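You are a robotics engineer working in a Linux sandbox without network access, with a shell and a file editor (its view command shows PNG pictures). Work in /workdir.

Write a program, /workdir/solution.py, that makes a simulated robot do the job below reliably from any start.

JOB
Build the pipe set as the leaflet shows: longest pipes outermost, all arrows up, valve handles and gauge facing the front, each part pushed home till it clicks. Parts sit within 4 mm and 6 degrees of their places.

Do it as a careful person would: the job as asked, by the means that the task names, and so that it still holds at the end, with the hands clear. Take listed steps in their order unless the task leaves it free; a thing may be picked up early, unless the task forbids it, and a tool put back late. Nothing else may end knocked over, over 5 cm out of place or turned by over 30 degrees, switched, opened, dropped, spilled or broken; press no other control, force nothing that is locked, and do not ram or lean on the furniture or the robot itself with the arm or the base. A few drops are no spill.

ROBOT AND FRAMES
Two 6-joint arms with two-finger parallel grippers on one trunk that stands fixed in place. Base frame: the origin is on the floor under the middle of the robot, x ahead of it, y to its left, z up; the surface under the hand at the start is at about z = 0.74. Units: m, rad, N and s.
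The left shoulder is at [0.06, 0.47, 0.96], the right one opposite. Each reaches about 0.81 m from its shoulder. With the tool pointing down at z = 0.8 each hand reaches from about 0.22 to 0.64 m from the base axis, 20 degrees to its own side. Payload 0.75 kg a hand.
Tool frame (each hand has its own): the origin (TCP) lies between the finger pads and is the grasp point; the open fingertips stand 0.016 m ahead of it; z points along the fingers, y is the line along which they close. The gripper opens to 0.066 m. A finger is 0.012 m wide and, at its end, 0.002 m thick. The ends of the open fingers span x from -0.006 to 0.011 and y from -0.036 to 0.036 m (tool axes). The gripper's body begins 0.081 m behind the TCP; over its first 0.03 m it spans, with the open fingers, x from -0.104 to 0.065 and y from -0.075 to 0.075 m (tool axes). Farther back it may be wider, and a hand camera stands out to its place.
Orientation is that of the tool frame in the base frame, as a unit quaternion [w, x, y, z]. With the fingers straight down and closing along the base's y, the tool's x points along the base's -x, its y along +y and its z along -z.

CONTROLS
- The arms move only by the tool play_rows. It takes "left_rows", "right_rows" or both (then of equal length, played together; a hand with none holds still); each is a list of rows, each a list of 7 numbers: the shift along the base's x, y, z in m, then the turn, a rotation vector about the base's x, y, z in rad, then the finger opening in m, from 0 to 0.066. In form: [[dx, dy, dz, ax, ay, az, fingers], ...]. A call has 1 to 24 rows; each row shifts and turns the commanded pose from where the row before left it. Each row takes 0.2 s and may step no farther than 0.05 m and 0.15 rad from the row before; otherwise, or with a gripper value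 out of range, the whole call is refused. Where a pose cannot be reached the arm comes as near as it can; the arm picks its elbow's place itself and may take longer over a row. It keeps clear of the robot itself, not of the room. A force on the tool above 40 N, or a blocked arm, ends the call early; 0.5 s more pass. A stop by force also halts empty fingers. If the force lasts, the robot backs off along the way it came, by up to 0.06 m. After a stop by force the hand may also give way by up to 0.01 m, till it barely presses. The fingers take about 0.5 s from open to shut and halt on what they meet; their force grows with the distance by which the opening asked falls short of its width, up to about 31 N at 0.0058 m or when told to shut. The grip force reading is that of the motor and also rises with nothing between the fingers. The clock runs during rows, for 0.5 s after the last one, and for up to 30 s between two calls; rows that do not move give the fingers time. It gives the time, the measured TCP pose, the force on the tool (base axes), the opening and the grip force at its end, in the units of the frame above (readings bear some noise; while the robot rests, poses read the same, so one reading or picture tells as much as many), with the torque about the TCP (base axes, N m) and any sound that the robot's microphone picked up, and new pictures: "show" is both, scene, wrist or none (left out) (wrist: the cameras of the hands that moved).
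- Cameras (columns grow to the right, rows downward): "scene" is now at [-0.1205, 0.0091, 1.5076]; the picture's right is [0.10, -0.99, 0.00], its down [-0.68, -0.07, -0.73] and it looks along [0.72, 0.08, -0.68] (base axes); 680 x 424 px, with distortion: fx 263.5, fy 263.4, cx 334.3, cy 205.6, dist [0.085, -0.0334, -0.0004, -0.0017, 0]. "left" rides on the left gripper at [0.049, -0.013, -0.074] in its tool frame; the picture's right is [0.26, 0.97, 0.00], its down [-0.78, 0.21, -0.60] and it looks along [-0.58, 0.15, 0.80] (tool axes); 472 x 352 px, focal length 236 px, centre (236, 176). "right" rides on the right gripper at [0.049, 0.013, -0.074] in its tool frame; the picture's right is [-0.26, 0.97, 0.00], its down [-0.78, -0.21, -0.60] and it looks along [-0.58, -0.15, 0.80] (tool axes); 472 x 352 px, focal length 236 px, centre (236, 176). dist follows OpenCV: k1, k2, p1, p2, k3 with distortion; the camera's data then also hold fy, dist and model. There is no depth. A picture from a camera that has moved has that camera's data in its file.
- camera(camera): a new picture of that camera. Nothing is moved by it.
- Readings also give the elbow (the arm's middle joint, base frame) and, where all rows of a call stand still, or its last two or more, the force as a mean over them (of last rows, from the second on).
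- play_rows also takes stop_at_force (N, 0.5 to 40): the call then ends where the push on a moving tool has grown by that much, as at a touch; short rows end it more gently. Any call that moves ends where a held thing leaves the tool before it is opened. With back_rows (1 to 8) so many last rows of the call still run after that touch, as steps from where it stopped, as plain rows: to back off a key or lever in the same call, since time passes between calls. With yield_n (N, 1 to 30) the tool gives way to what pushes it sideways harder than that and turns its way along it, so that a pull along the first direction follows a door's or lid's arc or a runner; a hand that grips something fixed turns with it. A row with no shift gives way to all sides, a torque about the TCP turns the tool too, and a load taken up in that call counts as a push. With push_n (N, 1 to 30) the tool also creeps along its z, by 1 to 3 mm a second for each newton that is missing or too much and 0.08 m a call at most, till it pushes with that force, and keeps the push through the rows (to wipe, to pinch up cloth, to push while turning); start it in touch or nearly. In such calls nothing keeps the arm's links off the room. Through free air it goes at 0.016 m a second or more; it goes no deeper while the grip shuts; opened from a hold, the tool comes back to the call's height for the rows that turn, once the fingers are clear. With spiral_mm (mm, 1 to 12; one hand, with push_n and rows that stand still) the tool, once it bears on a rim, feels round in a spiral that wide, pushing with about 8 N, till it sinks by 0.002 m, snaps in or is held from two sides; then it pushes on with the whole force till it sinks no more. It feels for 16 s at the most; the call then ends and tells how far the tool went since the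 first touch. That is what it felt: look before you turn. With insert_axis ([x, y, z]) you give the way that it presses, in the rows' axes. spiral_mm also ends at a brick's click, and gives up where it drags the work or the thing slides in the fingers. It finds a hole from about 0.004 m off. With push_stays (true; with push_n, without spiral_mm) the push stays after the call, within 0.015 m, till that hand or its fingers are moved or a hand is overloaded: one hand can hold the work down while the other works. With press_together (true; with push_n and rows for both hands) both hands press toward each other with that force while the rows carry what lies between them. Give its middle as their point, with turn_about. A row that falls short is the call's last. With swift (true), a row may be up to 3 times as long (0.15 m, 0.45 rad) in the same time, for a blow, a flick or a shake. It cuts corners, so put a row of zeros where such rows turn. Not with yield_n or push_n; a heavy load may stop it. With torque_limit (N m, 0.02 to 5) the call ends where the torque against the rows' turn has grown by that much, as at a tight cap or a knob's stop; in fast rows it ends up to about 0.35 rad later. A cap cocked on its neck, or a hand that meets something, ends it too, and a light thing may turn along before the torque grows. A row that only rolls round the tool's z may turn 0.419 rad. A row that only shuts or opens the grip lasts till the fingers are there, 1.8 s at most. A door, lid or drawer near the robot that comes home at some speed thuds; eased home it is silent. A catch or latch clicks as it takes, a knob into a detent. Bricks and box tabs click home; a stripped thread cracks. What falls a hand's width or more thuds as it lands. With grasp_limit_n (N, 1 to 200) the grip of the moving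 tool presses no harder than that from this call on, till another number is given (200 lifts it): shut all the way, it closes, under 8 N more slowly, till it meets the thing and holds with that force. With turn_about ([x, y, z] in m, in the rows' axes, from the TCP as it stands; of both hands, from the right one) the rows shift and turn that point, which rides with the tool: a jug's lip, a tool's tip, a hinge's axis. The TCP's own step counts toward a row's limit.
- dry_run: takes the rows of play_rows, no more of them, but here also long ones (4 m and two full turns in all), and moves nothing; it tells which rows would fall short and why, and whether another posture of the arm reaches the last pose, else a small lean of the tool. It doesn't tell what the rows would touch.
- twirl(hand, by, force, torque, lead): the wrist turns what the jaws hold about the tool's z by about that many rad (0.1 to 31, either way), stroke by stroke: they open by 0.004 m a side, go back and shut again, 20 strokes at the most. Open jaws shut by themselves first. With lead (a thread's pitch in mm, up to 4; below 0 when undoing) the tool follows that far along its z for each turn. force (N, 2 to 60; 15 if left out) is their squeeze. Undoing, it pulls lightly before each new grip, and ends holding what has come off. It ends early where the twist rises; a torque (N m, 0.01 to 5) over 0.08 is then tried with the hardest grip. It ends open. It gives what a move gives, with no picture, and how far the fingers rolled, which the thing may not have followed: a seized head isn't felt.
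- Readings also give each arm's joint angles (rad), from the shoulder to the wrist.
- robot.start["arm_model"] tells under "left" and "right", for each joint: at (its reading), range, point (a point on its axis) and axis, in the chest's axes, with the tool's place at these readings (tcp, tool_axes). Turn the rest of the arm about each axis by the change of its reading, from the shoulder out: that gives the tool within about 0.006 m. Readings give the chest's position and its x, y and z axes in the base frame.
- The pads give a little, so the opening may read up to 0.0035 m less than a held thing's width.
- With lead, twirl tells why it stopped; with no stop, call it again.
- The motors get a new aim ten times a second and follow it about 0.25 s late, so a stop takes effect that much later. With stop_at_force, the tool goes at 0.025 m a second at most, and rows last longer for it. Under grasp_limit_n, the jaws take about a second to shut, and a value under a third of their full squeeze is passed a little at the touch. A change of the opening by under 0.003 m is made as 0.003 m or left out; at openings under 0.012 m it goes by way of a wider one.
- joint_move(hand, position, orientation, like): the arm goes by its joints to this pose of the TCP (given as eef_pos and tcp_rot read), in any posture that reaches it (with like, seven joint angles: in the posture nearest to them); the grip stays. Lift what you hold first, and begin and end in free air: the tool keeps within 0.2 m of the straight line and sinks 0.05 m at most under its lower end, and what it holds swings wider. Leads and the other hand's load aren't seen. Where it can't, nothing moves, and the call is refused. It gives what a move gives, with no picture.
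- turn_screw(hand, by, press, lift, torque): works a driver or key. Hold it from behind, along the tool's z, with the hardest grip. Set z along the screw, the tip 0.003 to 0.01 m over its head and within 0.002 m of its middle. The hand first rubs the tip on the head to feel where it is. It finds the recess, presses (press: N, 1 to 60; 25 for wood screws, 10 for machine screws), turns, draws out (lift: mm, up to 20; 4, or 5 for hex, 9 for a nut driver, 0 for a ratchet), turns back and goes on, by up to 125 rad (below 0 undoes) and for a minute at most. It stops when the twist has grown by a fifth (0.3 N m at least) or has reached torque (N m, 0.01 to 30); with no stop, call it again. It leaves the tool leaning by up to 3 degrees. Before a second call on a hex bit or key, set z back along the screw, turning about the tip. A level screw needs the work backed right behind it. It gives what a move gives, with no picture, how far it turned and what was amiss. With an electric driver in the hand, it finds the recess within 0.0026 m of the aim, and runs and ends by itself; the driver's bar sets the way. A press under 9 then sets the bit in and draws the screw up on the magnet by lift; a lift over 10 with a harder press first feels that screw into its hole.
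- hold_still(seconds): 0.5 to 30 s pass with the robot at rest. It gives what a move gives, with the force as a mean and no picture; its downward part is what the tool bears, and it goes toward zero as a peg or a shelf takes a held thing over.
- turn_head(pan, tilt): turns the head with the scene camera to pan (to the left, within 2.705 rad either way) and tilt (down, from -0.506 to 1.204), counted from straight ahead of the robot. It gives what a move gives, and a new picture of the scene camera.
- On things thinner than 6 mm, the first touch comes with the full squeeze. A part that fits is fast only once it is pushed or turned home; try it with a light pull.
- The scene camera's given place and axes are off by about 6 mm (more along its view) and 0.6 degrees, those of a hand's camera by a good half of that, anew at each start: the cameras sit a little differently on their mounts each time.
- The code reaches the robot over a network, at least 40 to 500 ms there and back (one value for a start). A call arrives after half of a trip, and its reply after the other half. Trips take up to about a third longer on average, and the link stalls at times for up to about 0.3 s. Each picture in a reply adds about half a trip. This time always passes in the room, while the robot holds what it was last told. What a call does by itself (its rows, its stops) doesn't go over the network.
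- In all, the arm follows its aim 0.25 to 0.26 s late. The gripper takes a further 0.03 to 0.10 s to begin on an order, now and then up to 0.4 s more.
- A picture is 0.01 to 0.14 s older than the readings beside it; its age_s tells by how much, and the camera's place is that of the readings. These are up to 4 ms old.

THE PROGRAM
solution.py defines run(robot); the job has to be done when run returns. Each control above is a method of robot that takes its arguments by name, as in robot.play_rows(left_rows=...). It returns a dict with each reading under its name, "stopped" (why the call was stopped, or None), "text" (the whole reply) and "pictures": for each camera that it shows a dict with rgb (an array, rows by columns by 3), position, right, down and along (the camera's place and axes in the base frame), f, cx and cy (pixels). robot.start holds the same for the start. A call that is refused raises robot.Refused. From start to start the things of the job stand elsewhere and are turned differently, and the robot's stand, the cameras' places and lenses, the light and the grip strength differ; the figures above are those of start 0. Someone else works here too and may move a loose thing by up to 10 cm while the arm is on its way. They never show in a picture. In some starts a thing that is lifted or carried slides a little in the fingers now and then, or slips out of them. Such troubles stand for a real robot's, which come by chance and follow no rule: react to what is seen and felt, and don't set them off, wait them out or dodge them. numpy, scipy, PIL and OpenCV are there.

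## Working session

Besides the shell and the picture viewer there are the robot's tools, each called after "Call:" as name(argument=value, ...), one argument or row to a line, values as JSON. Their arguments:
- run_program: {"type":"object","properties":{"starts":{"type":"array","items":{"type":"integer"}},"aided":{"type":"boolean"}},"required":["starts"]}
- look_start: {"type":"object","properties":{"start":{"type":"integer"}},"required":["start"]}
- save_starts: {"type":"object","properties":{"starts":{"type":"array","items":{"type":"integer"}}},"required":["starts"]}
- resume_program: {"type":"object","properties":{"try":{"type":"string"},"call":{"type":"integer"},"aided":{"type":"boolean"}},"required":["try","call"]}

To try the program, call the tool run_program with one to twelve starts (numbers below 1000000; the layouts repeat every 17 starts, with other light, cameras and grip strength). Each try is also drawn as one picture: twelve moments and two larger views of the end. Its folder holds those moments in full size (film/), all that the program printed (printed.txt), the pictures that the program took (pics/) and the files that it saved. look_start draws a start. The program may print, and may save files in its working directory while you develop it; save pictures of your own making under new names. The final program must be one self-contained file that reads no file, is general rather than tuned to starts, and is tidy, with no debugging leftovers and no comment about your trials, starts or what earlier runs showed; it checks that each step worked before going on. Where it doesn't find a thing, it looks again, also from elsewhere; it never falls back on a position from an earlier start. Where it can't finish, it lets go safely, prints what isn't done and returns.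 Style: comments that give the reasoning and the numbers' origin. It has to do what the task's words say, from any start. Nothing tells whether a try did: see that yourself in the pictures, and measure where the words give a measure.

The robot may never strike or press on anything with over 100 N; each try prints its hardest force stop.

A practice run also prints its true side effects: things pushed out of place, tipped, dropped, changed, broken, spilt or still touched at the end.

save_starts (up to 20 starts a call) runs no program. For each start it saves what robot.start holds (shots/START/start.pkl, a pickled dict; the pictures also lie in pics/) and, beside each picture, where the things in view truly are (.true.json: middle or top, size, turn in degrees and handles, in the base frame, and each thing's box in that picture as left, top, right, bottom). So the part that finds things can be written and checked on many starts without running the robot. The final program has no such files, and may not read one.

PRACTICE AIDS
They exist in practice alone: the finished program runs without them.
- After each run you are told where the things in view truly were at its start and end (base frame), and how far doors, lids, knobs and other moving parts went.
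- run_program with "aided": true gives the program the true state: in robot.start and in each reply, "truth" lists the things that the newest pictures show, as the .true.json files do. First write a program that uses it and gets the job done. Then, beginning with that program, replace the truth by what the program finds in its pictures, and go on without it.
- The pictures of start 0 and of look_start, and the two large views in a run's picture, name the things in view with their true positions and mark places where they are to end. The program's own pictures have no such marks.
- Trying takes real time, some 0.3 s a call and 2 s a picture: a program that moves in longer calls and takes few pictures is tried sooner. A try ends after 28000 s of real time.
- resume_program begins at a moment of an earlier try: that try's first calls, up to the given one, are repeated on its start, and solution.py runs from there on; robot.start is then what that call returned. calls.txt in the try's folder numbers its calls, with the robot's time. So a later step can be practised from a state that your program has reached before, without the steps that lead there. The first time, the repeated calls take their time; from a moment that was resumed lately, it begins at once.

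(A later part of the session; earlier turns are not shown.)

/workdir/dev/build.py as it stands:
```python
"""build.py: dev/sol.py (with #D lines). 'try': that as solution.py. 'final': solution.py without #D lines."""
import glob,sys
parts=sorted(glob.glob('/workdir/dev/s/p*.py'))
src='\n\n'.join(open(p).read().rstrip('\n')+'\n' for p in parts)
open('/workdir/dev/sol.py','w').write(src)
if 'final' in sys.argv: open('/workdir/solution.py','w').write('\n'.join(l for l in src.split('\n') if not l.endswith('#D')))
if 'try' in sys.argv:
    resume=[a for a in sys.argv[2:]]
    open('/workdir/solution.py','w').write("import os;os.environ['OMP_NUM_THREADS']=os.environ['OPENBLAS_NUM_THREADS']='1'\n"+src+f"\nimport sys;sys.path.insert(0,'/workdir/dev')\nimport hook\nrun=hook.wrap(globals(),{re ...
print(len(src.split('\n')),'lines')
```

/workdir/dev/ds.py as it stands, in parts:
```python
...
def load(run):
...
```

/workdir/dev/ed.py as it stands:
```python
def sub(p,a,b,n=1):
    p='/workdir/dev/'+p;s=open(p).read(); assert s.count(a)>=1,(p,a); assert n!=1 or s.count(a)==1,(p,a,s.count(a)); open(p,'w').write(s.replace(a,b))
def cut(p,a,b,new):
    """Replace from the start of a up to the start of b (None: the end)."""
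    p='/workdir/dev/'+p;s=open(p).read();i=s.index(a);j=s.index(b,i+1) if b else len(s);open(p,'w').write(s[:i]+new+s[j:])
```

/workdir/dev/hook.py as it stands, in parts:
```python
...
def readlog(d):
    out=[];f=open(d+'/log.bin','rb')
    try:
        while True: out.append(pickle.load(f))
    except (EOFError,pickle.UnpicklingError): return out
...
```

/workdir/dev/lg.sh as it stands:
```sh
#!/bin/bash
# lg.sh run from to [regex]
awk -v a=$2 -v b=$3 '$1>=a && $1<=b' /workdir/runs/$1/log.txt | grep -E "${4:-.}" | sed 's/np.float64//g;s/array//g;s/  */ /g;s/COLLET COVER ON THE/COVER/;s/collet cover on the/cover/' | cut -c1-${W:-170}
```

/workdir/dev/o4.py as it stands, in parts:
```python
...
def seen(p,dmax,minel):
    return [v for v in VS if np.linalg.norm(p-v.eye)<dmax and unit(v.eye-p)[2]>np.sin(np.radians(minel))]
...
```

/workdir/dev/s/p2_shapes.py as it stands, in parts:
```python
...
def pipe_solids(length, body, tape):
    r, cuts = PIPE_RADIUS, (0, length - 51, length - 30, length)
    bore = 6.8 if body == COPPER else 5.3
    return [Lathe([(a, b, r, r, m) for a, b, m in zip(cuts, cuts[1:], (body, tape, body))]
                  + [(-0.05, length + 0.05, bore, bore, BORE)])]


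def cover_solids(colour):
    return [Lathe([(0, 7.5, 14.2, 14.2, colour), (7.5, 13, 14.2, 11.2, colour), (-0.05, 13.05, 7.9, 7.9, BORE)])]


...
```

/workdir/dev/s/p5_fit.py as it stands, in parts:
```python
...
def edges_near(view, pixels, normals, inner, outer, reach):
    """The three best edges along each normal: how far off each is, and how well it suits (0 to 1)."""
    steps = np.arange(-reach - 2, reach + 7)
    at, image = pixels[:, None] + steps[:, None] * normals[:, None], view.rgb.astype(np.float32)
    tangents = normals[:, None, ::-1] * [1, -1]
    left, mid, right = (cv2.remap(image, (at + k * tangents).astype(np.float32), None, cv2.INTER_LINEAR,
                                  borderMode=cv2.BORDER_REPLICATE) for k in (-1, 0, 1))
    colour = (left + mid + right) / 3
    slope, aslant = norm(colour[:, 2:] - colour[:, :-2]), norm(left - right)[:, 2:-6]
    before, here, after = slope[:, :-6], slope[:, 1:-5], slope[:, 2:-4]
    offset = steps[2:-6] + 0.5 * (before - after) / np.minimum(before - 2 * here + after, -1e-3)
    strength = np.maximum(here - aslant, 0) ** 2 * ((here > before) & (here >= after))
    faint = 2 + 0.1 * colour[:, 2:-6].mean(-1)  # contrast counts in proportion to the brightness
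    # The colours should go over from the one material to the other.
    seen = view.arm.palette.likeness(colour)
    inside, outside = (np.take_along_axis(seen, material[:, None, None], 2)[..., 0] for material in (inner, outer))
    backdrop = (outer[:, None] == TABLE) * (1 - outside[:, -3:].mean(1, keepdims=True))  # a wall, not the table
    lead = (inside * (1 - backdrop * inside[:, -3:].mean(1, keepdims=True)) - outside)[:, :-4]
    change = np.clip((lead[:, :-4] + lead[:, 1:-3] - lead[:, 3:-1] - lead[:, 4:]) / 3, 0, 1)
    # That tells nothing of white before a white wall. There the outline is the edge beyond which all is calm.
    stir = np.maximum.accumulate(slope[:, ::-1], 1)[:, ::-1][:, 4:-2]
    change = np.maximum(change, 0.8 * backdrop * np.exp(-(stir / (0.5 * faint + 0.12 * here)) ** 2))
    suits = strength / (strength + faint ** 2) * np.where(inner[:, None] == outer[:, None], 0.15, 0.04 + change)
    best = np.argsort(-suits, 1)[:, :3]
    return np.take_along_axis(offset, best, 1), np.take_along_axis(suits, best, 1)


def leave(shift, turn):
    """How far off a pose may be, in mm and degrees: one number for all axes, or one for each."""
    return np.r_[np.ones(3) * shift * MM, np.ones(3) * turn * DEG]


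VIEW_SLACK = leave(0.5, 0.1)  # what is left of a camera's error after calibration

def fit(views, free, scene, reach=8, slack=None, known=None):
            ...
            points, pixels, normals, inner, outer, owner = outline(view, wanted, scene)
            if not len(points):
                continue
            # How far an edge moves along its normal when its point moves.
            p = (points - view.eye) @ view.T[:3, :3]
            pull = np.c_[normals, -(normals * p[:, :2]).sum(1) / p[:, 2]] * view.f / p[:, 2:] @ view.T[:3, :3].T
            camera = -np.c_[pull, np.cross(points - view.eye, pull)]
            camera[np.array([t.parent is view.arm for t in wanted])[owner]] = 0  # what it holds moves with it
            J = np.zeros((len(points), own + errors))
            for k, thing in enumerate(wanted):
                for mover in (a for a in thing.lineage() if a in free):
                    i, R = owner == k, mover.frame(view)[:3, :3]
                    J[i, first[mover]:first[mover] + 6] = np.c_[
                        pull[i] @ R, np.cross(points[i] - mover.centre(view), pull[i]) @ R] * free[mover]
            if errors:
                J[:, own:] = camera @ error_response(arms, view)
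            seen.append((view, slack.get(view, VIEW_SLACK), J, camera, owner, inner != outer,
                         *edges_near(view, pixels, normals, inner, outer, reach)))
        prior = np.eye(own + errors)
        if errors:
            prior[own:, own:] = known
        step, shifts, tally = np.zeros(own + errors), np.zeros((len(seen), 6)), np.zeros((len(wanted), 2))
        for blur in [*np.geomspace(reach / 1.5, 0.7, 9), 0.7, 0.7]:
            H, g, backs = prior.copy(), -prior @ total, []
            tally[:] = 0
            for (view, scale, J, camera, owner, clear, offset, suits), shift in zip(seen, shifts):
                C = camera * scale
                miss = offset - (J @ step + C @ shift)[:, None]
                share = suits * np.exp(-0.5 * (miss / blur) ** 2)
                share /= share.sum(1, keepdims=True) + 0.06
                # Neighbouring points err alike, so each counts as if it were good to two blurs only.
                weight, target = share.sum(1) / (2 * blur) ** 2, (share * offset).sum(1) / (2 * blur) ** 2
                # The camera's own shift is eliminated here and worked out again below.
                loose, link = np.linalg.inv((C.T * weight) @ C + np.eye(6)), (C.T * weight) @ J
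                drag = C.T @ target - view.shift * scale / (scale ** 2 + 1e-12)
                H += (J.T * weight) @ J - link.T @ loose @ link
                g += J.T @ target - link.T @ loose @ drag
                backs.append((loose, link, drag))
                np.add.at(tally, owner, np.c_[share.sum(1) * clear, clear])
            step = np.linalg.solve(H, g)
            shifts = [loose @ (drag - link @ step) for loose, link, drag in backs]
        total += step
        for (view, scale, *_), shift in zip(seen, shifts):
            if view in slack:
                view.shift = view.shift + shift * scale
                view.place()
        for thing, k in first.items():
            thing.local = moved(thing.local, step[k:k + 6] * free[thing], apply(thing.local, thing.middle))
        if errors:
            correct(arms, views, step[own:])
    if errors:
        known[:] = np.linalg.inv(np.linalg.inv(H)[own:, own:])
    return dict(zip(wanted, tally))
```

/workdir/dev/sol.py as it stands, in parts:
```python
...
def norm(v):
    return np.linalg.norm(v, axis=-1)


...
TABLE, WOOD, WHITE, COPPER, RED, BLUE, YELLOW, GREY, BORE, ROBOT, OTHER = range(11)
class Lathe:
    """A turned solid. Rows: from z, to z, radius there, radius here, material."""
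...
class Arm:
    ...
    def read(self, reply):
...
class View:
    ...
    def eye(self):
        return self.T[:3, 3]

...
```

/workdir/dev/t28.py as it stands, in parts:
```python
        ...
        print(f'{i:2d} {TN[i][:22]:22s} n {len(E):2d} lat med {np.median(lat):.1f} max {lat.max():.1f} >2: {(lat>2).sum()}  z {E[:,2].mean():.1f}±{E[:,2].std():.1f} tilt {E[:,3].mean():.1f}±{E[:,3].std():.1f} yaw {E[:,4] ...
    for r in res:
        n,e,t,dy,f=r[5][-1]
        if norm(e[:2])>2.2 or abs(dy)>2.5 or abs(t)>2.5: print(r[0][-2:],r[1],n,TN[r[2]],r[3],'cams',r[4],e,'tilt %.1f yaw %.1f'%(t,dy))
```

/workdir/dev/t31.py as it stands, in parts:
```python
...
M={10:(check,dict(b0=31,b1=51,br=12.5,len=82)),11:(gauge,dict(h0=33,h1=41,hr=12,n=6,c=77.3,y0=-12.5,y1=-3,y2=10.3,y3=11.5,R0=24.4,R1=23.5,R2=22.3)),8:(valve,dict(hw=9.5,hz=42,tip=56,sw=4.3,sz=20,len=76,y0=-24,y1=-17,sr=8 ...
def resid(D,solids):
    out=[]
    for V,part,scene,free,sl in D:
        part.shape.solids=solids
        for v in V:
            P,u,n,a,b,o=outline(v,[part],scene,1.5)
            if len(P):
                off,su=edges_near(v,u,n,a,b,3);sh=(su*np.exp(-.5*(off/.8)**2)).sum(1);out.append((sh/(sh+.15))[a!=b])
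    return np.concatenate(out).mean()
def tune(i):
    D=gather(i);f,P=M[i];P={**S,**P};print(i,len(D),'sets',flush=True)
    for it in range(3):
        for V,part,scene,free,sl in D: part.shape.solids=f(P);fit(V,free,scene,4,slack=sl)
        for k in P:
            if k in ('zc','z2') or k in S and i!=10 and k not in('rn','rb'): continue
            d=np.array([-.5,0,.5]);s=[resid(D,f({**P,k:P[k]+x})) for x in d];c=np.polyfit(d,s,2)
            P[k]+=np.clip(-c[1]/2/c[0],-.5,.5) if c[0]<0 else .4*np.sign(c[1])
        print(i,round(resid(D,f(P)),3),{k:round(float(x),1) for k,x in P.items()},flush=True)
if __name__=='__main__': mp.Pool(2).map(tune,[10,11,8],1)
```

View /workdir/v/a.png

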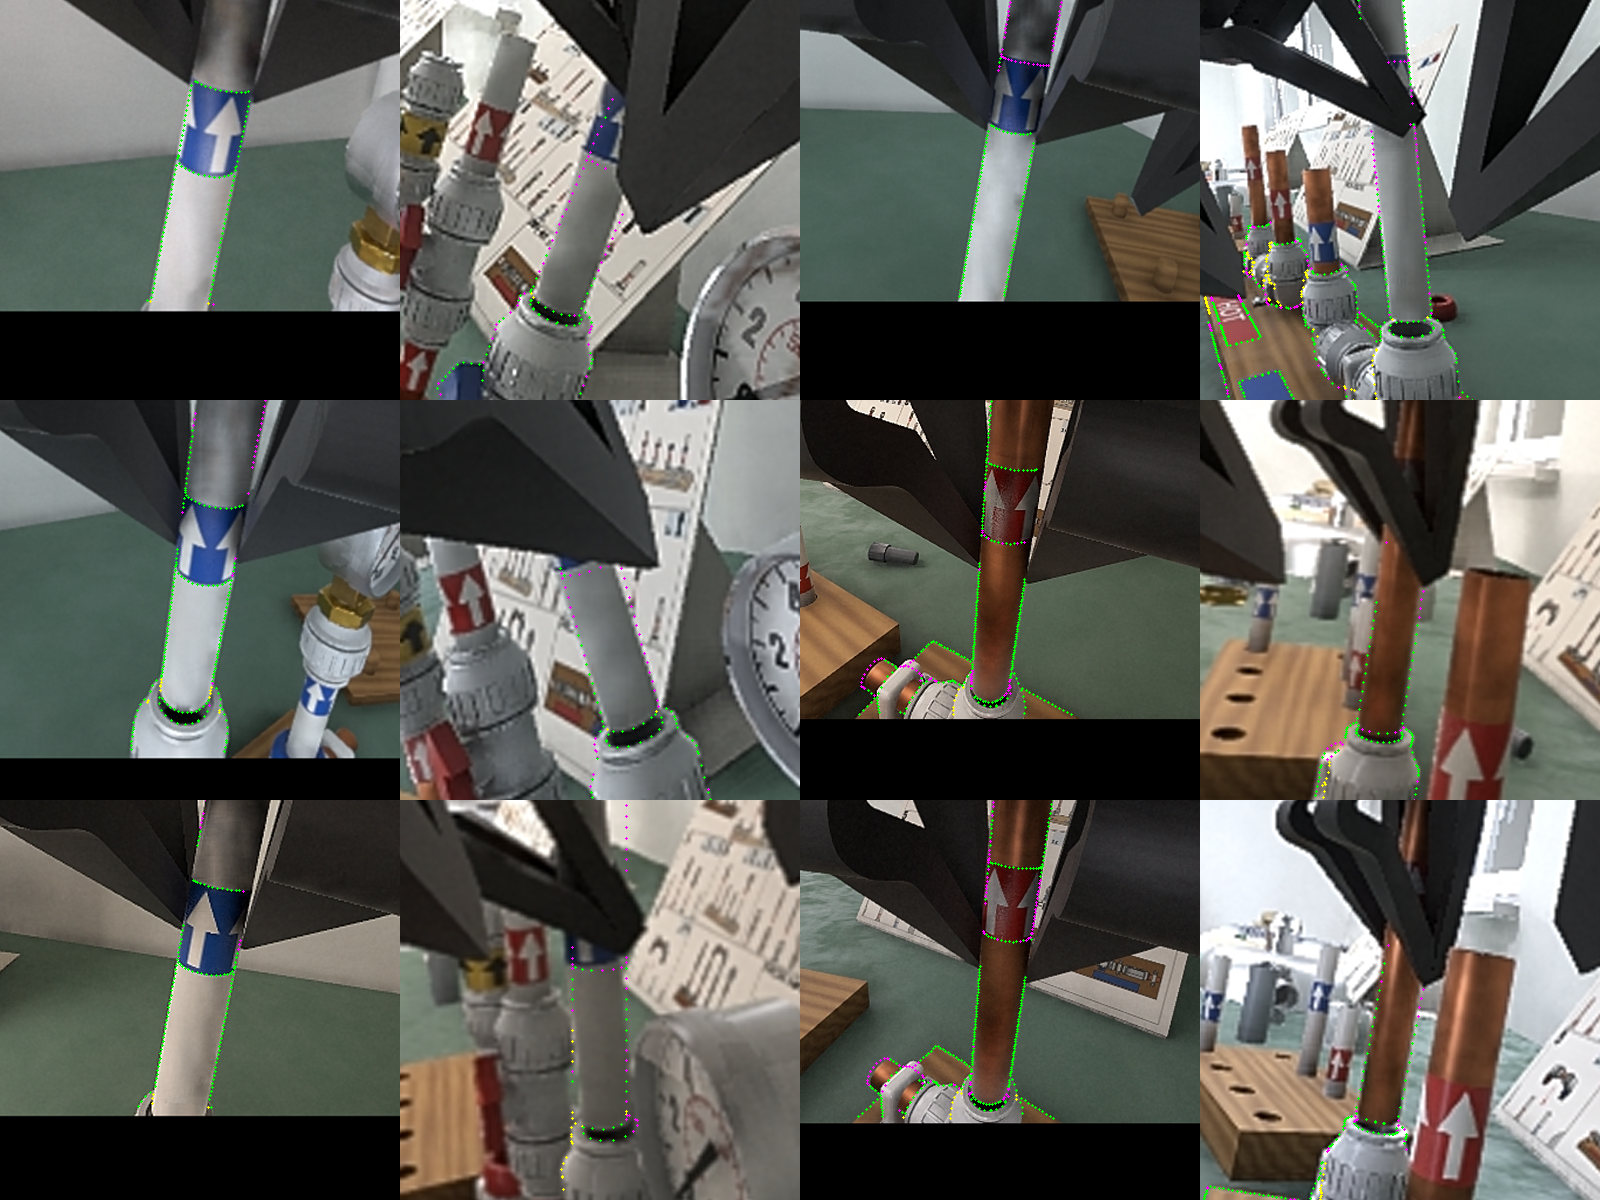

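```bash
cd /workdir/dev; python3 - <<'E'
from ed import sub,cut
f='s/p5_fit.py'
sub(f,'''            seen.append((view, slack.get(view, VIEW_SLACK), J, camera, owner, inner != outer,
''','''            seen.append((view, np.r_[slack.get(view, VIEW_SLACK) * np.ones(6), BLOOM], J, np.c_[camera, bare], owner, inner != outer,
''')
sub(f,"            J = np.zeros((len(points), own + errors))","            bare = outer == TABLE\n            J = np.zeros((len(points), own + errors))")
sub(f,"np.zeros((len(seen), 6))","np.zeros((len(seen), 7))")
sub(f,"@ C + np.eye(6))","@ C + np.eye(7))")
sub(f,"view.shift * scale / (scale ** 2 + 1e-12)","np.r_[view.shift, 0] * scale / (scale ** 2 + 1e-12)")
sub(f,"view.shift + shift * scale","view.shift + (shift * scale)[:6]")
sub(f,"VIEW_SLACK = leave(0.5, 0.1)","import os;BLOOM = float(os.environ.get('BLOOM',0.4))\nVIEW_SLACK = leave(0.5, 0.1)")
sub(f,"0.04 + change)","0.04 + change + float(os.environ.get('BD',0)) * backdrop)")
s=open('t28.py').read()
s=s.replace("    for r in res:\n        n,e","    E=np.array([np.r_[x[1],x[2:4]] for r in res for x in r[5][1:]]);print('ALL lat rms %.2f tilt rms %.2f'%(np.sqrt(np.mean(np.minimum(norm(E[:,:2]),5)**2)),np.sqrt(np.mean(E[:,3]**2))))\n    for r in res*('Q' not in os.environ):\n        n,e")
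open('t28.py','w').write(s)
E
python3 build.py; export OMP_NUM_THREADS=1 Q=1 ONLY='^(long|blue taped p|red taped p|gauge|check)'; for p in "0 0" "0.4 0" "0.4 0.15" ; do set -- $p; echo == $p; BLOOM=$1 BD=$2 python3 t28.py '019_*' 2>&1 | tail -50; done
```

```text
2394 lines
== 0 0
 2 long copper pipe       n 10 lat med 0.8 max 3.5 >2: 3  z 0.0±0.0 tilt -0.7±0.8 yaw 0.0±0.0 max 0.0
 3 long plastic pipe      n 11 lat med 1.2 max 3.4 >2: 1  z 0.0±0.0 tilt 0.7±0.6 yaw 0.0±0.0 max 0.0
10 check valve            n 18 lat med 0.5 max 1.9 >2: 0  z -0.4±0.5 tilt 0.1±0.4 yaw 0.0±0.0 max 0.0
11 push-on gauge          n 10 lat med 1.6 max 14.0 >2: 2  z 0.9±3.1 tilt -0.8±1.0 yaw -1.1±1.4 max 2.7
12 red taped plastic pipe n  8 lat med 0.6 max 1.7 >2: 0  z 1.3±0.6 tilt -0.7±0.7 yaw 0.0±0.0 max 0.0
13 blue taped plastic pip n  8 lat med 2.5 max 3.1 >2: 5  z 0.8±0.7 tilt 0.5±2.5 yaw 0.0±0.0 max 0.0
ALL lat rms 1.50 tilt rms 1.13
== 0.4 0
019_start26 790 the gauge is held another way than planned
 2 long copper pipe       n 10 lat med 0.8 max 3.4 >2: 3  z 0.0±0.0 tilt -0.6±0.8 yaw 0.0±0.0 max 0.0
 3 long plastic pipe      n 11 lat med 1.7 max 3.4 >2: 3  z 0.0±0.0 tilt 0.8±0.9 yaw 0.0±0.0 max 0.0
10 check valve            n 18 lat med 0.6 max 2.1 >2: 1  z -0.6±0.6 tilt 0.1±0.4 yaw 0.0±0.0 max 0.0
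11 push-on gauge          n 10 lat med 1.6 max 14.0 >2: 3  z 1.2±3.0 tilt -0.7±1.0 yaw -1.4±1.1 max 2.7
12 red taped plastic pipe n  8 lat med 0.6 max 1.8 >2: 0  z 1.5±0.6 tilt -0.8±0.6 yaw 0.0±0.0 max 0.0
13 blue taped plastic pip n  8 lat med 2.3 max 2.8 >2: 5  z 0.9±0.7 tilt 0.3±2.4 yaw 0.0±0.0 max 0.0
ALL lat rms 1.55 tilt rms 1.06
== 0.4 0.15
019_start26 790 the gauge is held another way than planned
 2 long copper pipe       n 10 lat med 0.8 max 3.4 >2: 3  z 0.0±0.0 tilt -0.6±0.8 yaw 0.0±0.0 max 0.0
 3 long plastic pipe      n 11 lat med 1.7 max 3.4 >2: 4  z 0.0±0.0 tilt 0.6±0.6 yaw 0.0±0.0 max 0.0
10 check valve            n 18 lat med 0.7 max 2.2 >2: 2  z -0.7±0.7 tilt 0.1±0.4 yaw 0.0±0.0 max 0.0
11 push-on gauge          n 10 lat med 1.6 max 14.0 >2: 3  z 1.2±3.0 tilt -0.8±1.0 yaw -1.4±1.2 max 2.8
12 red taped plastic pipe n  8 lat med 0.6 max 1.7 >2: 0  z 1.5±0.5 tilt -0.8±0.5 yaw 0.0±0.0 max 0.0
13 blue taped plastic pip n  8 lat med 2.1 max 2.9 >2: 5  z 0.9±0.7 tilt 0.2±2.3 yaw 0.0±0.0 max 0.0
ALL lat rms 1.58 tilt rms 1.00
```

```bash
cd /workdir/dev; cp s/p5_fit.py /tmp/p5_bloom.py; python3 - <<'E'
from ed import sub,cut
f='s/p5_fit.py'
sub(f,"    strength = np.maximum(here","    light = colour.mean(-1)\n    offset = offset - float(os.environ.get('KA',0)) * (light[:, :-8] - light[:, 4:-4]) / (light[:, :-8] + light[:, 4:-4] + 10)\n    strength = np.maximum(here")
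E
python3 build.py; export OMP_NUM_THREADS=1 Q=1 ONLY='^(long|blue taped p|red taped p|gauge|check)'; for p in "0 0.5" "0 1.0" ; do set -- $p; echo == $p; BLOOM=$1 KA=$2 python3 t28.py '019_*' 2>&1 | tail -50; done
```

```text
2396 lines
== 0 0.5
019_start26 790 the gauge is held another way than planned
 2 long copper pipe       n 10 lat med 0.7 max 3.2 >2: 3  z 0.0±0.0 tilt -0.6±0.9 yaw 0.0±0.0 max 0.0
 3 long plastic pipe      n 11 lat med 1.1 max 3.3 >2: 2  z 0.0±0.0 tilt 0.6±0.6 yaw 0.0±0.0 max 0.0
10 check valve            n 18 lat med 0.6 max 2.0 >2: 0  z -0.2±0.6 tilt 0.1±0.4 yaw 0.0±0.0 max 0.0
11 push-on gauge          n 10 lat med 1.6 max 14.0 >2: 2  z 0.9±3.1 tilt -0.7±1.0 yaw -1.1±1.3 max 2.7
12 red taped plastic pipe n  8 lat med 0.6 max 1.9 >2: 0  z 1.8±0.4 tilt -0.5±0.6 yaw 0.0±0.0 max 0.0
13 blue taped plastic pip n  8 lat med 2.3 max 3.0 >2: 4  z 1.1±0.8 tilt 0.4±2.3 yaw 0.0±0.0 max 0.0
ALL lat rms 1.47 tilt rms 1.02
== 0 1.0
 2 long copper pipe       n 10 lat med 0.8 max 3.0 >2: 3  z 0.0±0.0 tilt -0.5±0.9 yaw 0.0±0.0 max 0.0
 3 long plastic pipe      n 11 lat med 1.3 max 3.5 >2: 3  z 0.0±0.0 tilt 0.5±0.4 yaw 0.0±0.0 max 0.0
10 check valve            n 18 lat med 0.6 max 2.0 >2: 1  z -0.2±0.6 tilt 0.1±0.4 yaw 0.0±0.0 max 0.0
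11 push-on gauge          n 10 lat med 1.6 max 2.7 >2: 1  z -0.1±0.7 tilt -0.8±0.9 yaw -1.1±1.9 max 3.8
12 red taped plastic pipe n  8 lat med 0.6 max 1.7 >2: 0  z 2.1±0.4 tilt -0.3±0.5 yaw 0.0±0.0 max 0.0
13 blue taped plastic pip n  8 lat med 2.0 max 2.6 >2: 4  z 1.3±0.8 tilt 0.3±2.0 yaw 0.0±0.0 max 0.0
ALL lat rms 1.43 tilt rms 0.95
```

```bash
cd /workdir/dev; cp s_019b/p5_fit.py /tmp/p5_old.py; python3 - <<'E'
from ed import sub,cut
f='s/p5_fit.py'
s=open(f).read()
old=open('/tmp/p5_old.py').read()
s=s[:s.index('def leave')]+old[old.index('def leave'):]
s=s.replace("    light = colour.mean(-1)\n    offset = offset - float(os.environ.get('KA',0)) * (light[:, :-8] - light[:, 4:-4]) / (light[:, :-8] + light[:, 4:-4] + 10)\n","").replace(" + float(os.environ.get('BD',0)) * backdrop)",")")
open(f,'w').write(s)
s=open('t31.py').read()
s=s.replace("def resid(","""def pip(L,body,tape):
    def f(P):
        n=P['len'];c=(P['z0'],n-P['t0'],n-P['t1'],n);b=6.8 if body==COPPER else 5.3
        return [Lathe([(a,e,r,r,m) for a,e,r,m in zip(c,c[1:],(P['r'],P['rt'],P['r']),(body,tape,body))]+[(c[0]-.05,n+.05,b,b,BORE)])]
    return f,dict(len=L,z0=0,t0=51,t1=30,r=7.5,rt=7.5)
M.update({0:pip(94,COPPER,RED),1:pip(82,COPPER,BLUE),2:pip(118,COPPER,RED),3:pip(118,WHITE,BLUE),12:pip(82,WHITE,RED),13:pip(94,WHITE,BLUE)})
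def cov(P): return [Lathe([(0,P['a'],P['ra'],P['r'],RED),(P['a'],P['h'],P['r'],P['r'],RED),(P['h'],P['H'],P['r'],P['rt'],RED),(-.05,P['H']+.05,P['b'],P['b'],BORE)])]
M[4]=M[6]=cov,dict(a=1,ra=14,h=7.5,H=13,r=14.2,rt=11.2,b=7.9)
def resid(""")
s=s.replace("P={**S,**P};","P={**S,**P} if i in(8,10,11) else dict(P);").replace("[10,11,8],1)","[int(x) for x in sys.argv[1:]],1)").replace("k in S and i!=10","k in S and i in(8,11)")
open('t31.py','w').write(s)
E
python3 build.py; time OMP_NUM_THREADS=1 python3 t31.py 13 12 2 3 0 4 | sort -s -n -k1,1
```

```text
2392 lines
0 20 sets
0 0.59 {'len': 94.0, 'z0': -0.2, 't0': 50.7, 't1': 29.5, 'r': 7.4, 'rt': 7.9}
0 0.604 {'len': 94.0, 'z0': -0.6, 't0': 50.3, 't1': 29.3, 'r': 7.4, 'rt': 7.8}
0 0.608 {'len': 94.0, 'z0': -0.6, 't0': 50.0, 't1': 29.1, 'r': 7.4, 'rt': 7.8}
2 20 sets
2 0.638 {'len': 118.0, 'z0': 0.1, 't0': 51.2, 't1': 29.7, 'r': 7.4, 'rt': 7.6}
2 0.646 {'len': 118.0, 'z0': 0.1, 't0': 51.1, 't1': 29.6, 'r': 7.4, 'rt': 7.7}
2 0.648 {'len': 117.9, 'z0': 0.1, 't0': 50.9, 't1': 29.5, 'r': 7.4, 'rt': 7.6}
3 20 sets
3 0.638 {'len': 118.0, 'z0': 0.3, 't0': 51.0, 't1': 29.8, 'r': 7.5, 'rt': 7.5}
3 0.642 {'len': 117.9, 'z0': 0.5, 't0': 51.0, 't1': 29.7, 'r': 7.5, 'rt': 7.5}
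3 0.645 {'len': 117.9, 'z0': 0.6, 't0': 50.9, 't1': 29.7, 'r': 7.6, 'rt': 7.5}
4 18 sets
4 0.604 {'a': 0.6, 'ra': 13.8, 'h': 8.0, 'H': 12.8, 'r': 14.2, 'rt': 11.7, 'b': 7.8}
4 0.627 {'a': 0.7, 'ra': 13.7, 'h': 8.5, 'H': 12.6, 'r': 14.2, 'rt': 12.2, 'b': 7.7}
4 0.641 {'a': 0.8, 'ra': 13.6, 'h': 8.7, 'H': 12.5, 'r': 14.2, 'rt': 12.3, 'b': 7.6}
12 16 sets
12 0.639 {'len': 82.0, 'z0': -0.1, 't0': 50.8, 't1': 29.7, 'r': 7.6, 'rt': 7.5}
12 0.65 {'len': 82.0, 'z0': -0.2, 't0': 50.8, 't1': 29.6, 'r': 7.6, 'rt': 7.5}
12 0.653 {'len': 81.9, 'z0': -0.5, 't0': 50.7, 't1': 29.4, 'r': 7.6, 'rt': 7.5}
13 16 sets
13 0.659 {'len': 94.0, 'z0': 0.0, 't0': 50.9, 't1': 29.8, 'r': 7.5, 'rt': 7.5}
13 0.663 {'len': 94.0, 'z0': -0.0, 't0': 50.9, 't1': 29.7, 'r': 7.6, 'rt': 7.6}
13 0.665 {'len': 93.9, 'z0': -0.1, 't0': 50.8, 't1': 29.6, 'r': 7.6, 'rt': 7.6}
real	1m14.402s
user	2m22.791s
sys	0m1.455s
```

```bash
cd /workdir/dev; python3 - <<'E'
from ed import sub,cut
f='s/p2_shapes.py'
sub(f,'''    return [Lathe([(0, 7.5, 14.2, 14.2, colour), (7.5, 13, 14.2, 11.2, colour), (-0.05, 13.05, 7.9, 7.9, BORE)])]''',
'''    return [Lathe([(0, 0.8, 13.6, 14.2, colour), (0.8, 8.7, 14.2, 14.2, colour), (8.7, 12.7, 14.2, 12.3, colour),
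                   (-0.05, 12.75, 7.7, 7.7, BORE)])]''')
sub(f,"length - 51, length - 30,","length - 51, length - 29.7,")
E
python3 build.py; V=1 PIC=27:469,26:795 python3 t28.py '019_*' | sed 's/np.float64//g;s/array//g;s/  */ /g'| cut -c1-200
```

```text
2393 lines
795 refit [ 2.1 -0.3 -9.3] [ 6. -3.3 -2.1] [ 15. -23. 2. 11. 7. 48. 12.] [104. 159.]
795 measure (([ 0. , -0. , -0. , -0.4, 0. , 0.2]), (0.69)) (([0.3, 0.1, 0.5, 0. , 0.2, 0. ]), (0.71)) (([ 0. , 0.3, -0.5, 0.2, -0. , -0. ]), (0.59))
795 support board [303. 450.] 0.67
795 refit [-0. -0. -0.] [-0.1 0. 0. ] [124. -11. 117. -3. 56. 119. 62.] [233. 325.]
795 support gauge [233. 325.] 0.72
795 way round gauge [6. 6.2] FLIPPED
795 miss [ -3.8 6.6 46.3 -0.3 5.8 -173.6]
019_start26 795 [ 0.1 -0.7 -0. ] tilt est 3.9 true 2 dyaw 178.3
019_start26 790 the gauge is held another way than planned
465 refit [-0.4 0.5 2.8] [ 0.7 3.9 -0.8] [82. 67. 75. 70. 45. 77. 77.] [133. 156.]
465 measure (([-0.2, 0. , 0.1, -0.2, -1.4, 0.2]), (0.73)) (([-0. , 0.6, 0.1, -0. , -0.1, 0. ]), (0.57)) (([ 0.5, -0.4, -0.4, 0.1, 0.1, -0.3]), (0.69))
465 support board [326. 491.] 0.66
465 refit [-0. 0. 0.] [ 0. 0.1 -0. ] [94. 59. 89. 80. 49. 93. 93.] [166. 217.]
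465 support blue taped plastic pipe [166. 217.] 0.76
465 miss [ 0.6 -1.4 38. -2.8 0. 0.3]
467 measure (([ 0.2, -0. , -0.1, 0.3, 1.5, -0.3]), (0.7)) (([-0.2, 0.3, 0. , 0.2, -0.3, 0.1]), (0.49)) (([-0.5, 0.7, 0.2, -0. , -0.1, -0.1]), (0.67))
467 support board [312. 498.] 0.63
467 miss [ 2.6 -3.2 30.1 -4.4 0.5 -0.4]
469 measure (([ 0.1, -0. , -0.1, 0. , 0.1, -0. ]), (0.7)) (([-0.1, 0.1, -0.2, 0.2, -0. , 0. ]), (0.54)) (([-0.4, 0.9, -0.1, -0. , -0. , -0.1]), (0.7))
469 support board [319. 492.] 0.65
469 miss [ 0.4 -2.3 30.9 -4.6 0.5 0.1]
019_start27 469 [1.9 0.1 0.8] tilt est 4.4 true 0 dyaw 0
```

```bash
cd /workdir/dev; python3 - <<'E'
from ed import sub,cut
f='s/p5_fit.py'
sub(f,"    backdrop = (outer[:, None] == TABLE) * (1 - outside[:, -3:].mean(1, keepdims=True))  # a wall, not the table\n",
"    wall = (outer[:, None] == TABLE) * seen[:, -3:, [WHITE, GREY, OTHER]].sum(2).mean(1, keepdims=True)\n")
sub(f,"(1 - backdrop *","(1 - wall *")
sub(f,"0.8 * backdrop *","0.8 * wall *")
E
python3 build.py; export OMP_NUM_THREADS=1 Q=1 ONLY='^(long|blue taped p|red taped p|gauge|check|collet)'; python3 t28.py '019_*' 2>&1 | tail -50; sed -n 128,152p s/p6_find.py
```

```text
2393 lines
019_start26 790 the gauge is held another way than planned
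 2 long copper pipe       n 10 lat med 1.1 max 3.3 >2: 3  z 0.0±0.0 tilt -0.7±0.8 yaw 0.0±0.0 max 0.0
 3 long plastic pipe      n 11 lat med 1.5 max 6.0 >2: 3  z 0.0±0.0 tilt 0.8±0.6 yaw 0.0±0.0 max 0.0
 4 red collet cover       n 11 lat med 0.8 max 1.6 >2: 0  z -1.9±0.4 tilt -0.6±1.2 yaw 0.0±0.0 max 0.0
 5 blue collet cover      n 10 lat med 1.0 max 1.5 >2: 0  z -1.8±0.5 tilt -0.3±0.5 yaw 0.0±0.0 max 0.0
 6 red collet cover       n  9 lat med 1.1 max 1.8 >2: 0  z -1.8±0.7 tilt -0.1±0.6 yaw 0.0±0.0 max 0.0
 7 blue collet cover      n 16 lat med 0.6 max 1.5 >2: 0  z -1.8±0.7 tilt -0.3±0.6 yaw 0.0±0.0 max 0.0
10 check valve            n 18 lat med 0.6 max 1.9 >2: 0  z -0.2±0.5 tilt 0.1±0.4 yaw 0.0±0.0 max 0.0
11 push-on gauge          n 10 lat med 1.7 max 14.0 >2: 2  z 1.1±3.0 tilt -0.7±1.0 yaw -1.1±1.3 max 2.7
12 red taped plastic pipe n  8 lat med 0.6 max 1.6 >2: 0  z 1.1±0.6 tilt -0.7±0.5 yaw 0.0±0.0 max 0.0
13 blue taped plastic pip n  8 lat med 2.0 max 2.7 >2: 4  z 0.8±0.7 tilt 0.1±2.0 yaw 0.0±0.0 max 0.0
ALL lat rms 1.35 tilt rms 0.95
        return [(thing, self.climb(thing, T, pictures), pictures) for _, T, pictures in found]


PLAIN = 0.03  # blank faces measure less than this, printed ones twice as much or more


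def busyness(view, thing, local, scene):
    """How much the brightness changes along the thing's z where its signs should be, if at that pose.

    Gives the weighted sum and the sum of the weights.
    """
    T = thing.frame(view) @ local
    points = apply(T, thing.shape.signs)
    near = cast(view.eye, unit(points - view.eye), [(thing.shape.solids, T)] + view.robot
                + [(t.shape.solids, t.pose(view)) for t in scene if t is not thing])[0]
    facing = (unit(view.eye - points) * (thing.shape.sign_normals @ T[:3, :3].T)).sum(1)
    good = (abs(near - norm(points - view.eye)) < MM) & (facing > 0.4) & view.inside(view.project(points), 3)
    if good.sum() < 4:
        return 0, 0
    above, below = (cv2.remap(view.rgb.astype(np.float32), view.project(points[None, good] + step * T[:3, 2])
                              .astype(np.float32), None, cv2.INTER_LINEAR)[0].sum(1) for step in (MM, -MM))
    weight = (0.2 * facing / near)[good] ** 4
    return abs(above - below) / (above + below + 30) @ weight, weight.sum()
```

```bash
cd /workdir/dev; python3 - <<'E'
import pickle,numpy as np
np.set_printoptions(precision=1,suppress=True)
for r in pickle.load(open('cache/t28.pkl','rb')):
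    if r[2] in(3,13) : print(r[0][-2:],r[2],[(x[0],x[1][:2].round(1).tolist(),round(float(x[2]),1)) for x in r[5]])
E
```

```text
19 3 [(190, [1.9, -0.8], 2.0), (192, [1.7, -0.9], 1.9)]
19 13 [(508, [0.8, -0.8], -1.1), (510, [0.9, -1.0], 0.4), (512, [1.1, 0.8], 0.3)]
20 3 [(164, [0.8, -0.9], -0.2), (166, [1.1, -1.7], 1.1), (168, [0.4, -1.7], 1.2)]
20 3 [(185, [1.6, 1.1], 1.4), (187, [1.7, 1.6], 1.0)]
20 13 [(629, [1.1, -2.0], 2.2), (631, [1.0, -2.3], 0.5), (633, [1.8, -2.6], -1.1), (635, [1.1, -2.4], -1.1)]
23 3 [(141, [-1.2, -0.6], -0.6), (143, [-0.8, -0.4], 0.3)]
24 3 [(190, [-0.5, -0.9], 0.1), (192, [-0.2, -1.2], 0.7)]
24 13 [(699, [2.0, -2.4], 3.6), (701, [1.3, -1.4], 3.5), (703, [1.0, -1.9], 0.9)]
25 3 [(204, [2.3, 1.9], -1.2), (206, [2.9, 2.4], 1.1), (208, [2.5, 2.4], 0.8)]
25 13 [(615, [2.2, -1.2], -1.2), (617, [2.3, -1.0], -3.1)]
26 3 [(151, [-1.5, -0.8], -0.2), (153, [-1.4, -0.4], -0.6), (155, [-1.5, -0.8], -0.7), (157, [-0.9, -0.4], -0.7), (159, [-0.8, -0.1], -0.6)]
26 13 [(863, [-0.1, -2.4], -1.6), (865, [-0.7, -1.5], -0.8), (867, [-0.4, -1.2], 0.5), (869, [-0.3, -2.0], 0.2), (871, [-0.5, -1.4], 0.5)]
27 3 [(127, [1.3, 4.5], -0.2), (129, [1.7, 5.1], 0.8), (131, [2.3, 5.5], 0.8)]
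27 13 [(465, [2.1, 1.8], 3.2), (467, [1.3, 0.8], 4.5), (469, [2.0, 0.1], 4.5)]
28 3 [(136, [0.5, 1.0], -0.5), (138, [1.3, 1.0], 0.4), (140, [1.4, 0.6], 0.8)]
28 13 [(497, [1.7, 1.0], -1.2), (499, [0.9, 0.8], -1.4), (501, [1.6, 0.2], -1.2)]
29 3 [(138, [1.2, -1.0], 0.3), (140, [0.7, -1.3], 1.4), (142, [0.9, -0.9], 1.2)]
29 13 [(639, [2.2, -1.5], -1.6), (641, [1.8, -2.1], 0.3), (643, [1.8, -1.8], 0.4)]
32 3 [(146, [1.5, 1.1], -0.4), (148, [0.4, -0.1], 1.1)]
```

```bash
cd /workdir/dev; V=1 S=700 C=2 PIC=27:127,27:469 python3 t28.py '019_*' | sed 's/np.float64//g;s/array//g;s/  */ /g'| cut -c1-200 | head -12
```

```text
127 refit [-0.1 0.3 1. ] [-0.3 -1.3 0.5] [66. 49. 62. 57. 29. 61. 59.] [107. 130.]
127 measure (([-0.9, 0.3, 1.6, -0.4, -3.5, 0.6]), (0.68)) (([ 0.3, -5.7, 0.8, 0.3, 0.2, -0.2]), (0.7))
127 support board [589. 830.] 0.71
127 refit [-0. -0. -0.] [-0. 0. 0.] [108. 101. 104. 24. 100. 102. -0.] [207. 295.]
127 support long plastic pipe [207. 295.] 0.7
127 miss [-1. 5.3 39. 4.8 -2.2 0.2]
019_start27 127 [1.3 4.5 0. ] tilt est 4.8 true 5 dyaw 0
129 measure (([ 0. , -0. , -0. , 0. , 0.1, -0. ]), (0.71)) (([-0.3, -0.7, 0.1, 0. , 0. , -0. ]), (0.69))
129 support board [570. 812.] 0.7
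129 miss [-5.9 1.8 29.4 -0.2 0.1 0.2]
131 measure (([ 0. , -0. , 0. , 0. , 0.1, -0. ]), (0.7)) (([-0.1, 0.1, -0.1, 0. , 0. , -0. ]), (0.68))
131 support board [568. 819.] 0.69
```

View /workdir/v/a.png

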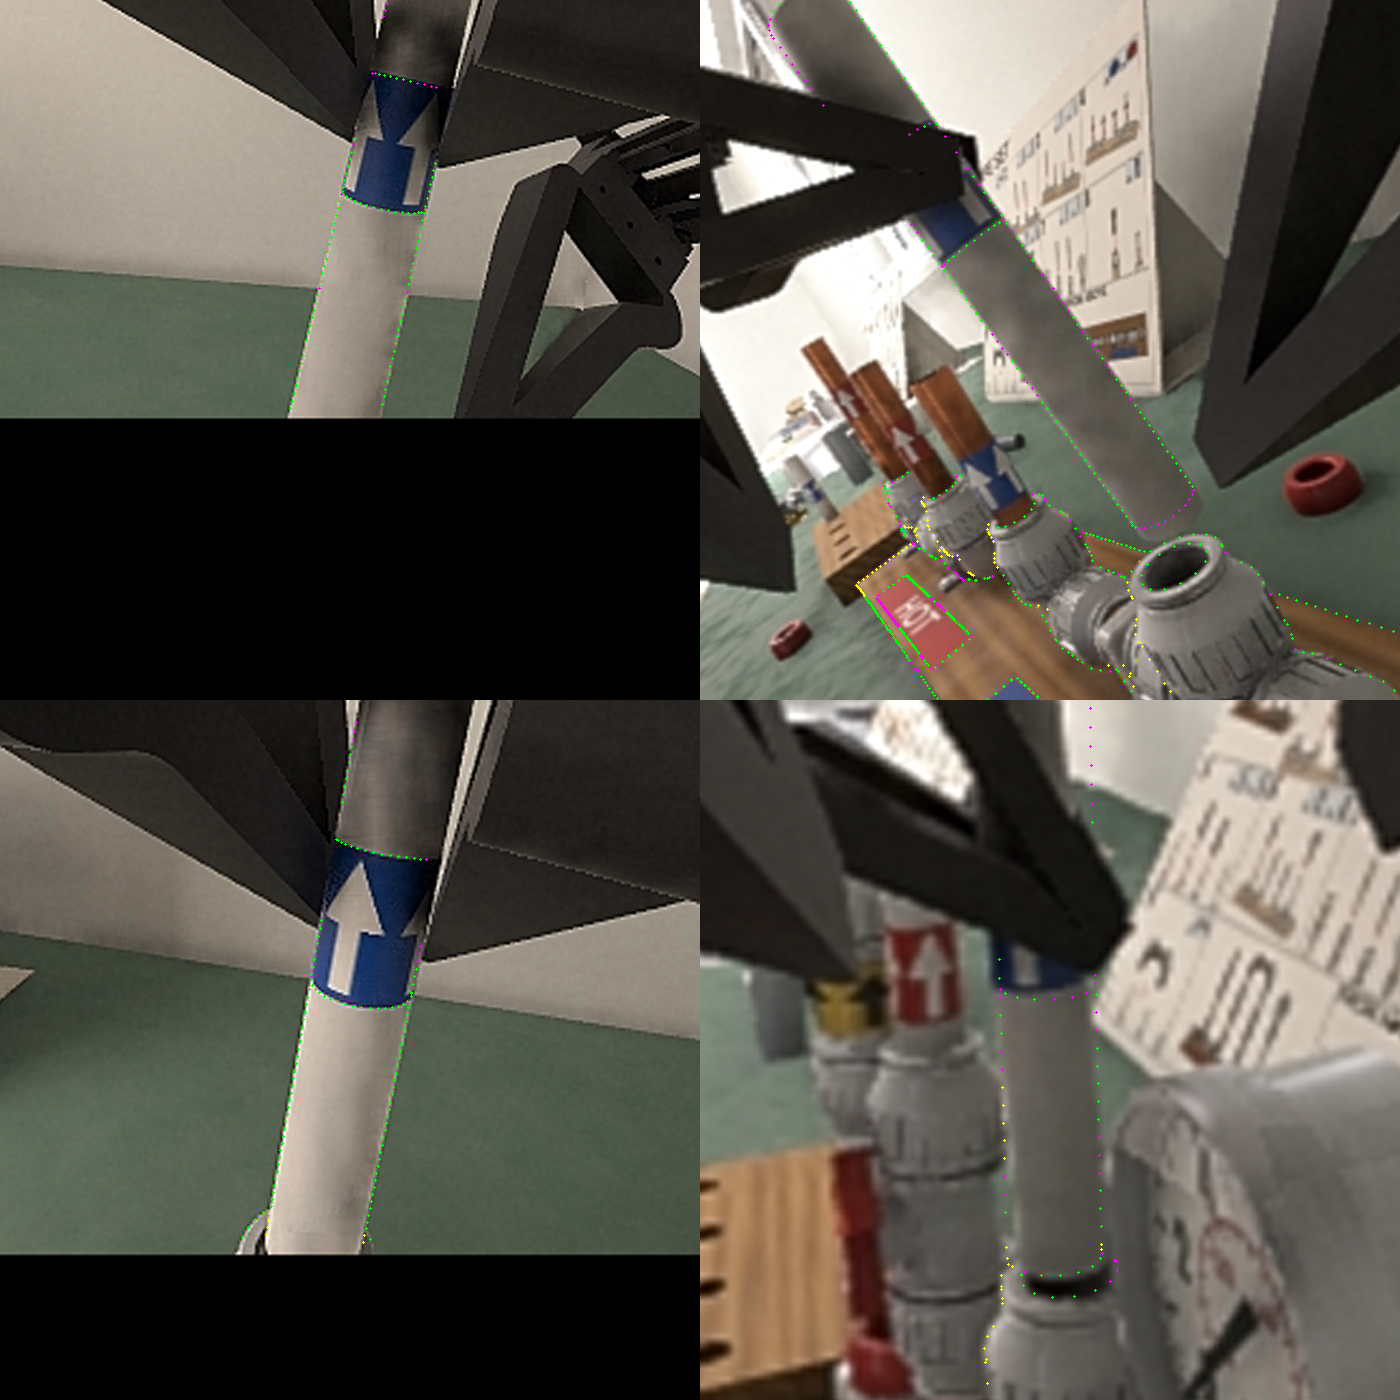

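```bash
cd /workdir; grep -h "way round gauge" runs/019_*/log.txt runs/018*/log.txt | awk '{$2="";print}' | tr '\n' '|' | sed 's/way round gauge//g' | cut -c1-2500; echo; echo; for p in "check valve" "blue taped copper" "red taped plastic" "red service" "blue service"; do echo "$p:"; grep -h "way round $p" runs/019_*/log.txt | sed "s/.*way round $p[a-z ]*//" | tr '\n' '|' | cut -c1-900; echo; done
```

```text
25   [ 6. 30.3] FLIPPED|438   [28.6 6. ]|451   [24.3 6. ]|25   [ 6. 29.6] FLIPPED|553   [31.7 6. ]|563   [31. 6.]|25   [ 6. 19.5] FLIPPED|25   [19.4 6. ]|544   [26.4 6. ]|556   [21.9 6. ]|578   [22.4 6. ]|619   [ 3. 11.9] FLIPPED|623   [15.4 3. ]|636   [30.3 6. ]|25   [18. 6.]|544   [24.3 6. ]|555   [23.2 6. ]|25   [3. 0.9]|766   [3. 1.1]|795   [6. 3.6]|25   [14.1 6. ]|397   [16.9 6. ]|407   [17.1 6. ]|25   [0.8 3. ] FLIPPED|404   [3. 0.8]|430   [27.1 1.5]|25   [25.6 6. ]|547   [22.9 6. ]|561   [24.6 6. ]|571   [25.8 6. ]|25   [ 6. 10.] FLIPPED|25   [ 6. 16.] FLIPPED|367   [20.7 6. ]|377   [20.6 6. ]|25   [6. 6.]|25   [11.5 6. ]|25   [ 6. 23.5] FLIPPED|25   [32.1 6. ]|25   [ 6. 28.2] FLIPPED|25   [ 6. 11.4] FLIPPED|


check valve:
[34.8  8.2] |[30.5 11.5] |[22.7  4.1] |[34.7  7.5] |[21.2  6.3] |[17.8  5.7] |[16.6  6. ] |[28.3  6.5] |[34.1  6.7] |[30.9  7. ] |[21.2 10.1] |[17.8  8.3] |[26.4  6. ] |[30.   5.5] |[32.3 12.6] |[32.7 13.2] |[14.8 12. ] |[27.  11.7] |[25.2 12. ] |[15.1  3.9] |[21.8  4.4] |[20.3  3.9] |[20.4  4.1] |[20.3  4.2] |[20.1  4. ] |[19.8  3.9] |[24.7  6.7] |[20.9  8.8] |[18.4  6.6] |[4.1 7.4] FLIPPED|[7.9 4.6] |[19.4  6.5] |[ 6.1 10.3] FLIPPED|[10.   6.4] |[20.6  5.9] |[28.1  6.3] |[32.7  4.1] |[28.2  7.9] |[25.8  8.7] |[7.5 3.7] |

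blue taped copper:
[10.2  3.8] |[12.4  2.2] |[19.2  3.1] |[15.9  3.7] |[20.2  3.3] |[22.7  3. ] |[8.3 3.4] |[13.2  1.5] |[24.   2.1] |[9.3 4.4] |[15.   2.6] |[20.5  7.3] |[12.1  3.7] |[13.4  2.3] |[23.1  3.7] |[9.1 4.2] |[16.4  1.8] |[18.7  2.2] |[16.5  4.1] |[30.3  3.3] |[28.7  3. ] |[12.1  3.4] |[17.3  5.8] |[28.7  5.9] |[13.1  4. ] |[24.6  6.9] |[24.6  6.3] |[13.9  4.5] |[19.4  3.2] |[24.   2.8] |

red taped plastic:
[14.   3.9] |[15.5  1.7] |[17.7  1.6] |[18.2  5. ] |[18.8  2.1] |[20.7  2.3] |[12.6  4.1] |[10.   4.4] |[16.2  1.4] |[19.5  1.8] |[12.8  4.6] |[20.9  4.8] |[19.2  3.1] |[8. 4.] |[13.8  2.1] |[17.4  2.5] |[25.3  9.3] |[22.1  2. ] |[17.5  1.7] |[17.7  5. ] |[19.3  3.7] |[18.2  3.3] |[15.   4.1] |[23.8  2.1] |[20.7  1.7] |[14.   4.3] |

red service:
1224.24 |4570.55 |12978.44 |39.74 |-1109.63 FLIPPED|6781.14 |679.43 |-85.57 FLIPPED|1983.37 |10409.95 |98.43 |-1132.65 FLIPPED|2525.69 |6375.59 |160.27 |1310.47 |1733.19 |577.48 |2918.31 |4466.78 |10037.0 |1189.87 |4315.15 |9397.49 |365.34 |570.27 |2807.72 |5168.01 |-936.35 FLIPPED|3572.55 |8684.12 |11879.39 |967.97 |

blue service:
615.84 |1662.88 |5475.56 |657.31 |1559.13 |5372.9 |626.41 |975.95 |3596.37 |14146.07 |1189.46 |4599.2 |11198.78 |533.15 |591.51 |4874.44 |9219.75 |11166.57 |13494.68 |17273.66 |17822.54 |811.73 |3484.6 |6356.12 |-57.58 FLIPPED|182.07 |1100.28 |527.99 |2041.33 |5075.45 |535.84 |
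```

```bash
cd /workdir/dev; python3 - <<'E'
import hook,numpy as np
np.set_printoptions(precision=3,suppress=True,linewidth=200)
for s,calls in((23,[164]),(20,[724,783]),(26,[383,389,929])):
    L=hook.readlog(f'../runs/019_start{s}')
    for c in calls:
        x=L[c];r=x[3];side='left' if 'left_rows' in x[2] else 'right'
        print(s,c,side,len(x[2][side+'_rows']),r['text'].split('time_s')[0][:520].replace('\n',' '))
        print('   q before',L[c-1][3][side+'_joint angles'],'after',r[side+'_joint angles'],'F',r[side+'_ft_force'],r[side+'_torque'])
E
W=150 ./lg.sh 019_start23 156 172; W=150 ./lg.sh 019_start26 376 392
```

```text
23 164 right 23 
   q before [1.354, -0.374, 0.0, 2.454, -0.307, 1.073, 1.836] after [0.34, -0.838, 0.0, 2.714, 0.113, 1.154, -0.922] F [2.8, 3.5, 2.5] [-0.03, -0.1, -0.09]
20 724 left 3 
   q before [1.023, 0.841, 0.0, 0.677, -0.749, 1.253, 2.731] after [1.021, 0.84, 0.0, 0.679, -0.747, 1.253, 2.731] F [4.3, -3.5, 25.7] [0.26, -0.55, -0.21]
20 783 left 16 
   q before [1.0, 0.77, 0.0, 0.623, -0.168, 1.555, -0.752] after [0.869, 0.89, 0.0, 0.265, -0.297, 1.651, -2.124] F [-3.2, 3.7, -0.1] [-0.04, 0.14, 0.1]
26 383 right 17 
   q before [-0.045, -0.208, 0.0, 2.562, 0.604, 1.363, -1.054] after [0.206, -0.23, 0.0, 2.569, 0.41, 1.374, -0.552] F [6.5, 0.5, -2.2] [0.07, -0.18, 0.01]
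26 389 right 24 
   q before [0.812, 0.171, 0.0, 1.965, -0.284, 1.4, 2.702] after [1.079, -0.599, 0.0, 2.573, -0.33, 1.241, 0.92] F [3.6, 3.4, -5.1] [0.07, 0.0, 0.16]
26 929 right 22 
   q before [0.6, 0.698, 0.0, 0.447, -0.264, 1.285, -0.74] after [0.623, 0.686, 0.0, 0.276, -0.272, 1.346, -1.197] F [-1.7, -1.1, -4.4] [0.23, -0.07, -0.02]
 158 431s support cover red taped copper pipe [ 11. 175.] 0.06
 158 431s TROUBLE the cover red taped copper pipe is not where it was
 164 449s TROUBLE a row fell short
 171 465s search 0 3 [('cover red taped copper pipe', ([ 7., 145.]))]
 171 465s found [('cover red taped copper pipe', ([ 239.8, -276.7, 749.1]))]
 377 1034s measure (([ 0.5, 0.5, -0. , -0.5, -0.1, 3.5]), 0.6) (([ 0.2, 0.1, 0. , -0.2, 0.1, 0.1]), 0.11) (([-0.4, 0.4, 0.5, 0.2, -0. , 0.1]), 0.69)
 377 1034s support board [655. 991.] 0.66
 377 1034s check [ 0.3 0.2 -0. -0.5 -0.1 3.5]
 383 1062s TROUBLE a row fell short
 389 1084s TROUBLE stopped in row 22 (right hand): the force on the tool passed its limit at 40 N (the readings are from after the stop); the commande
```

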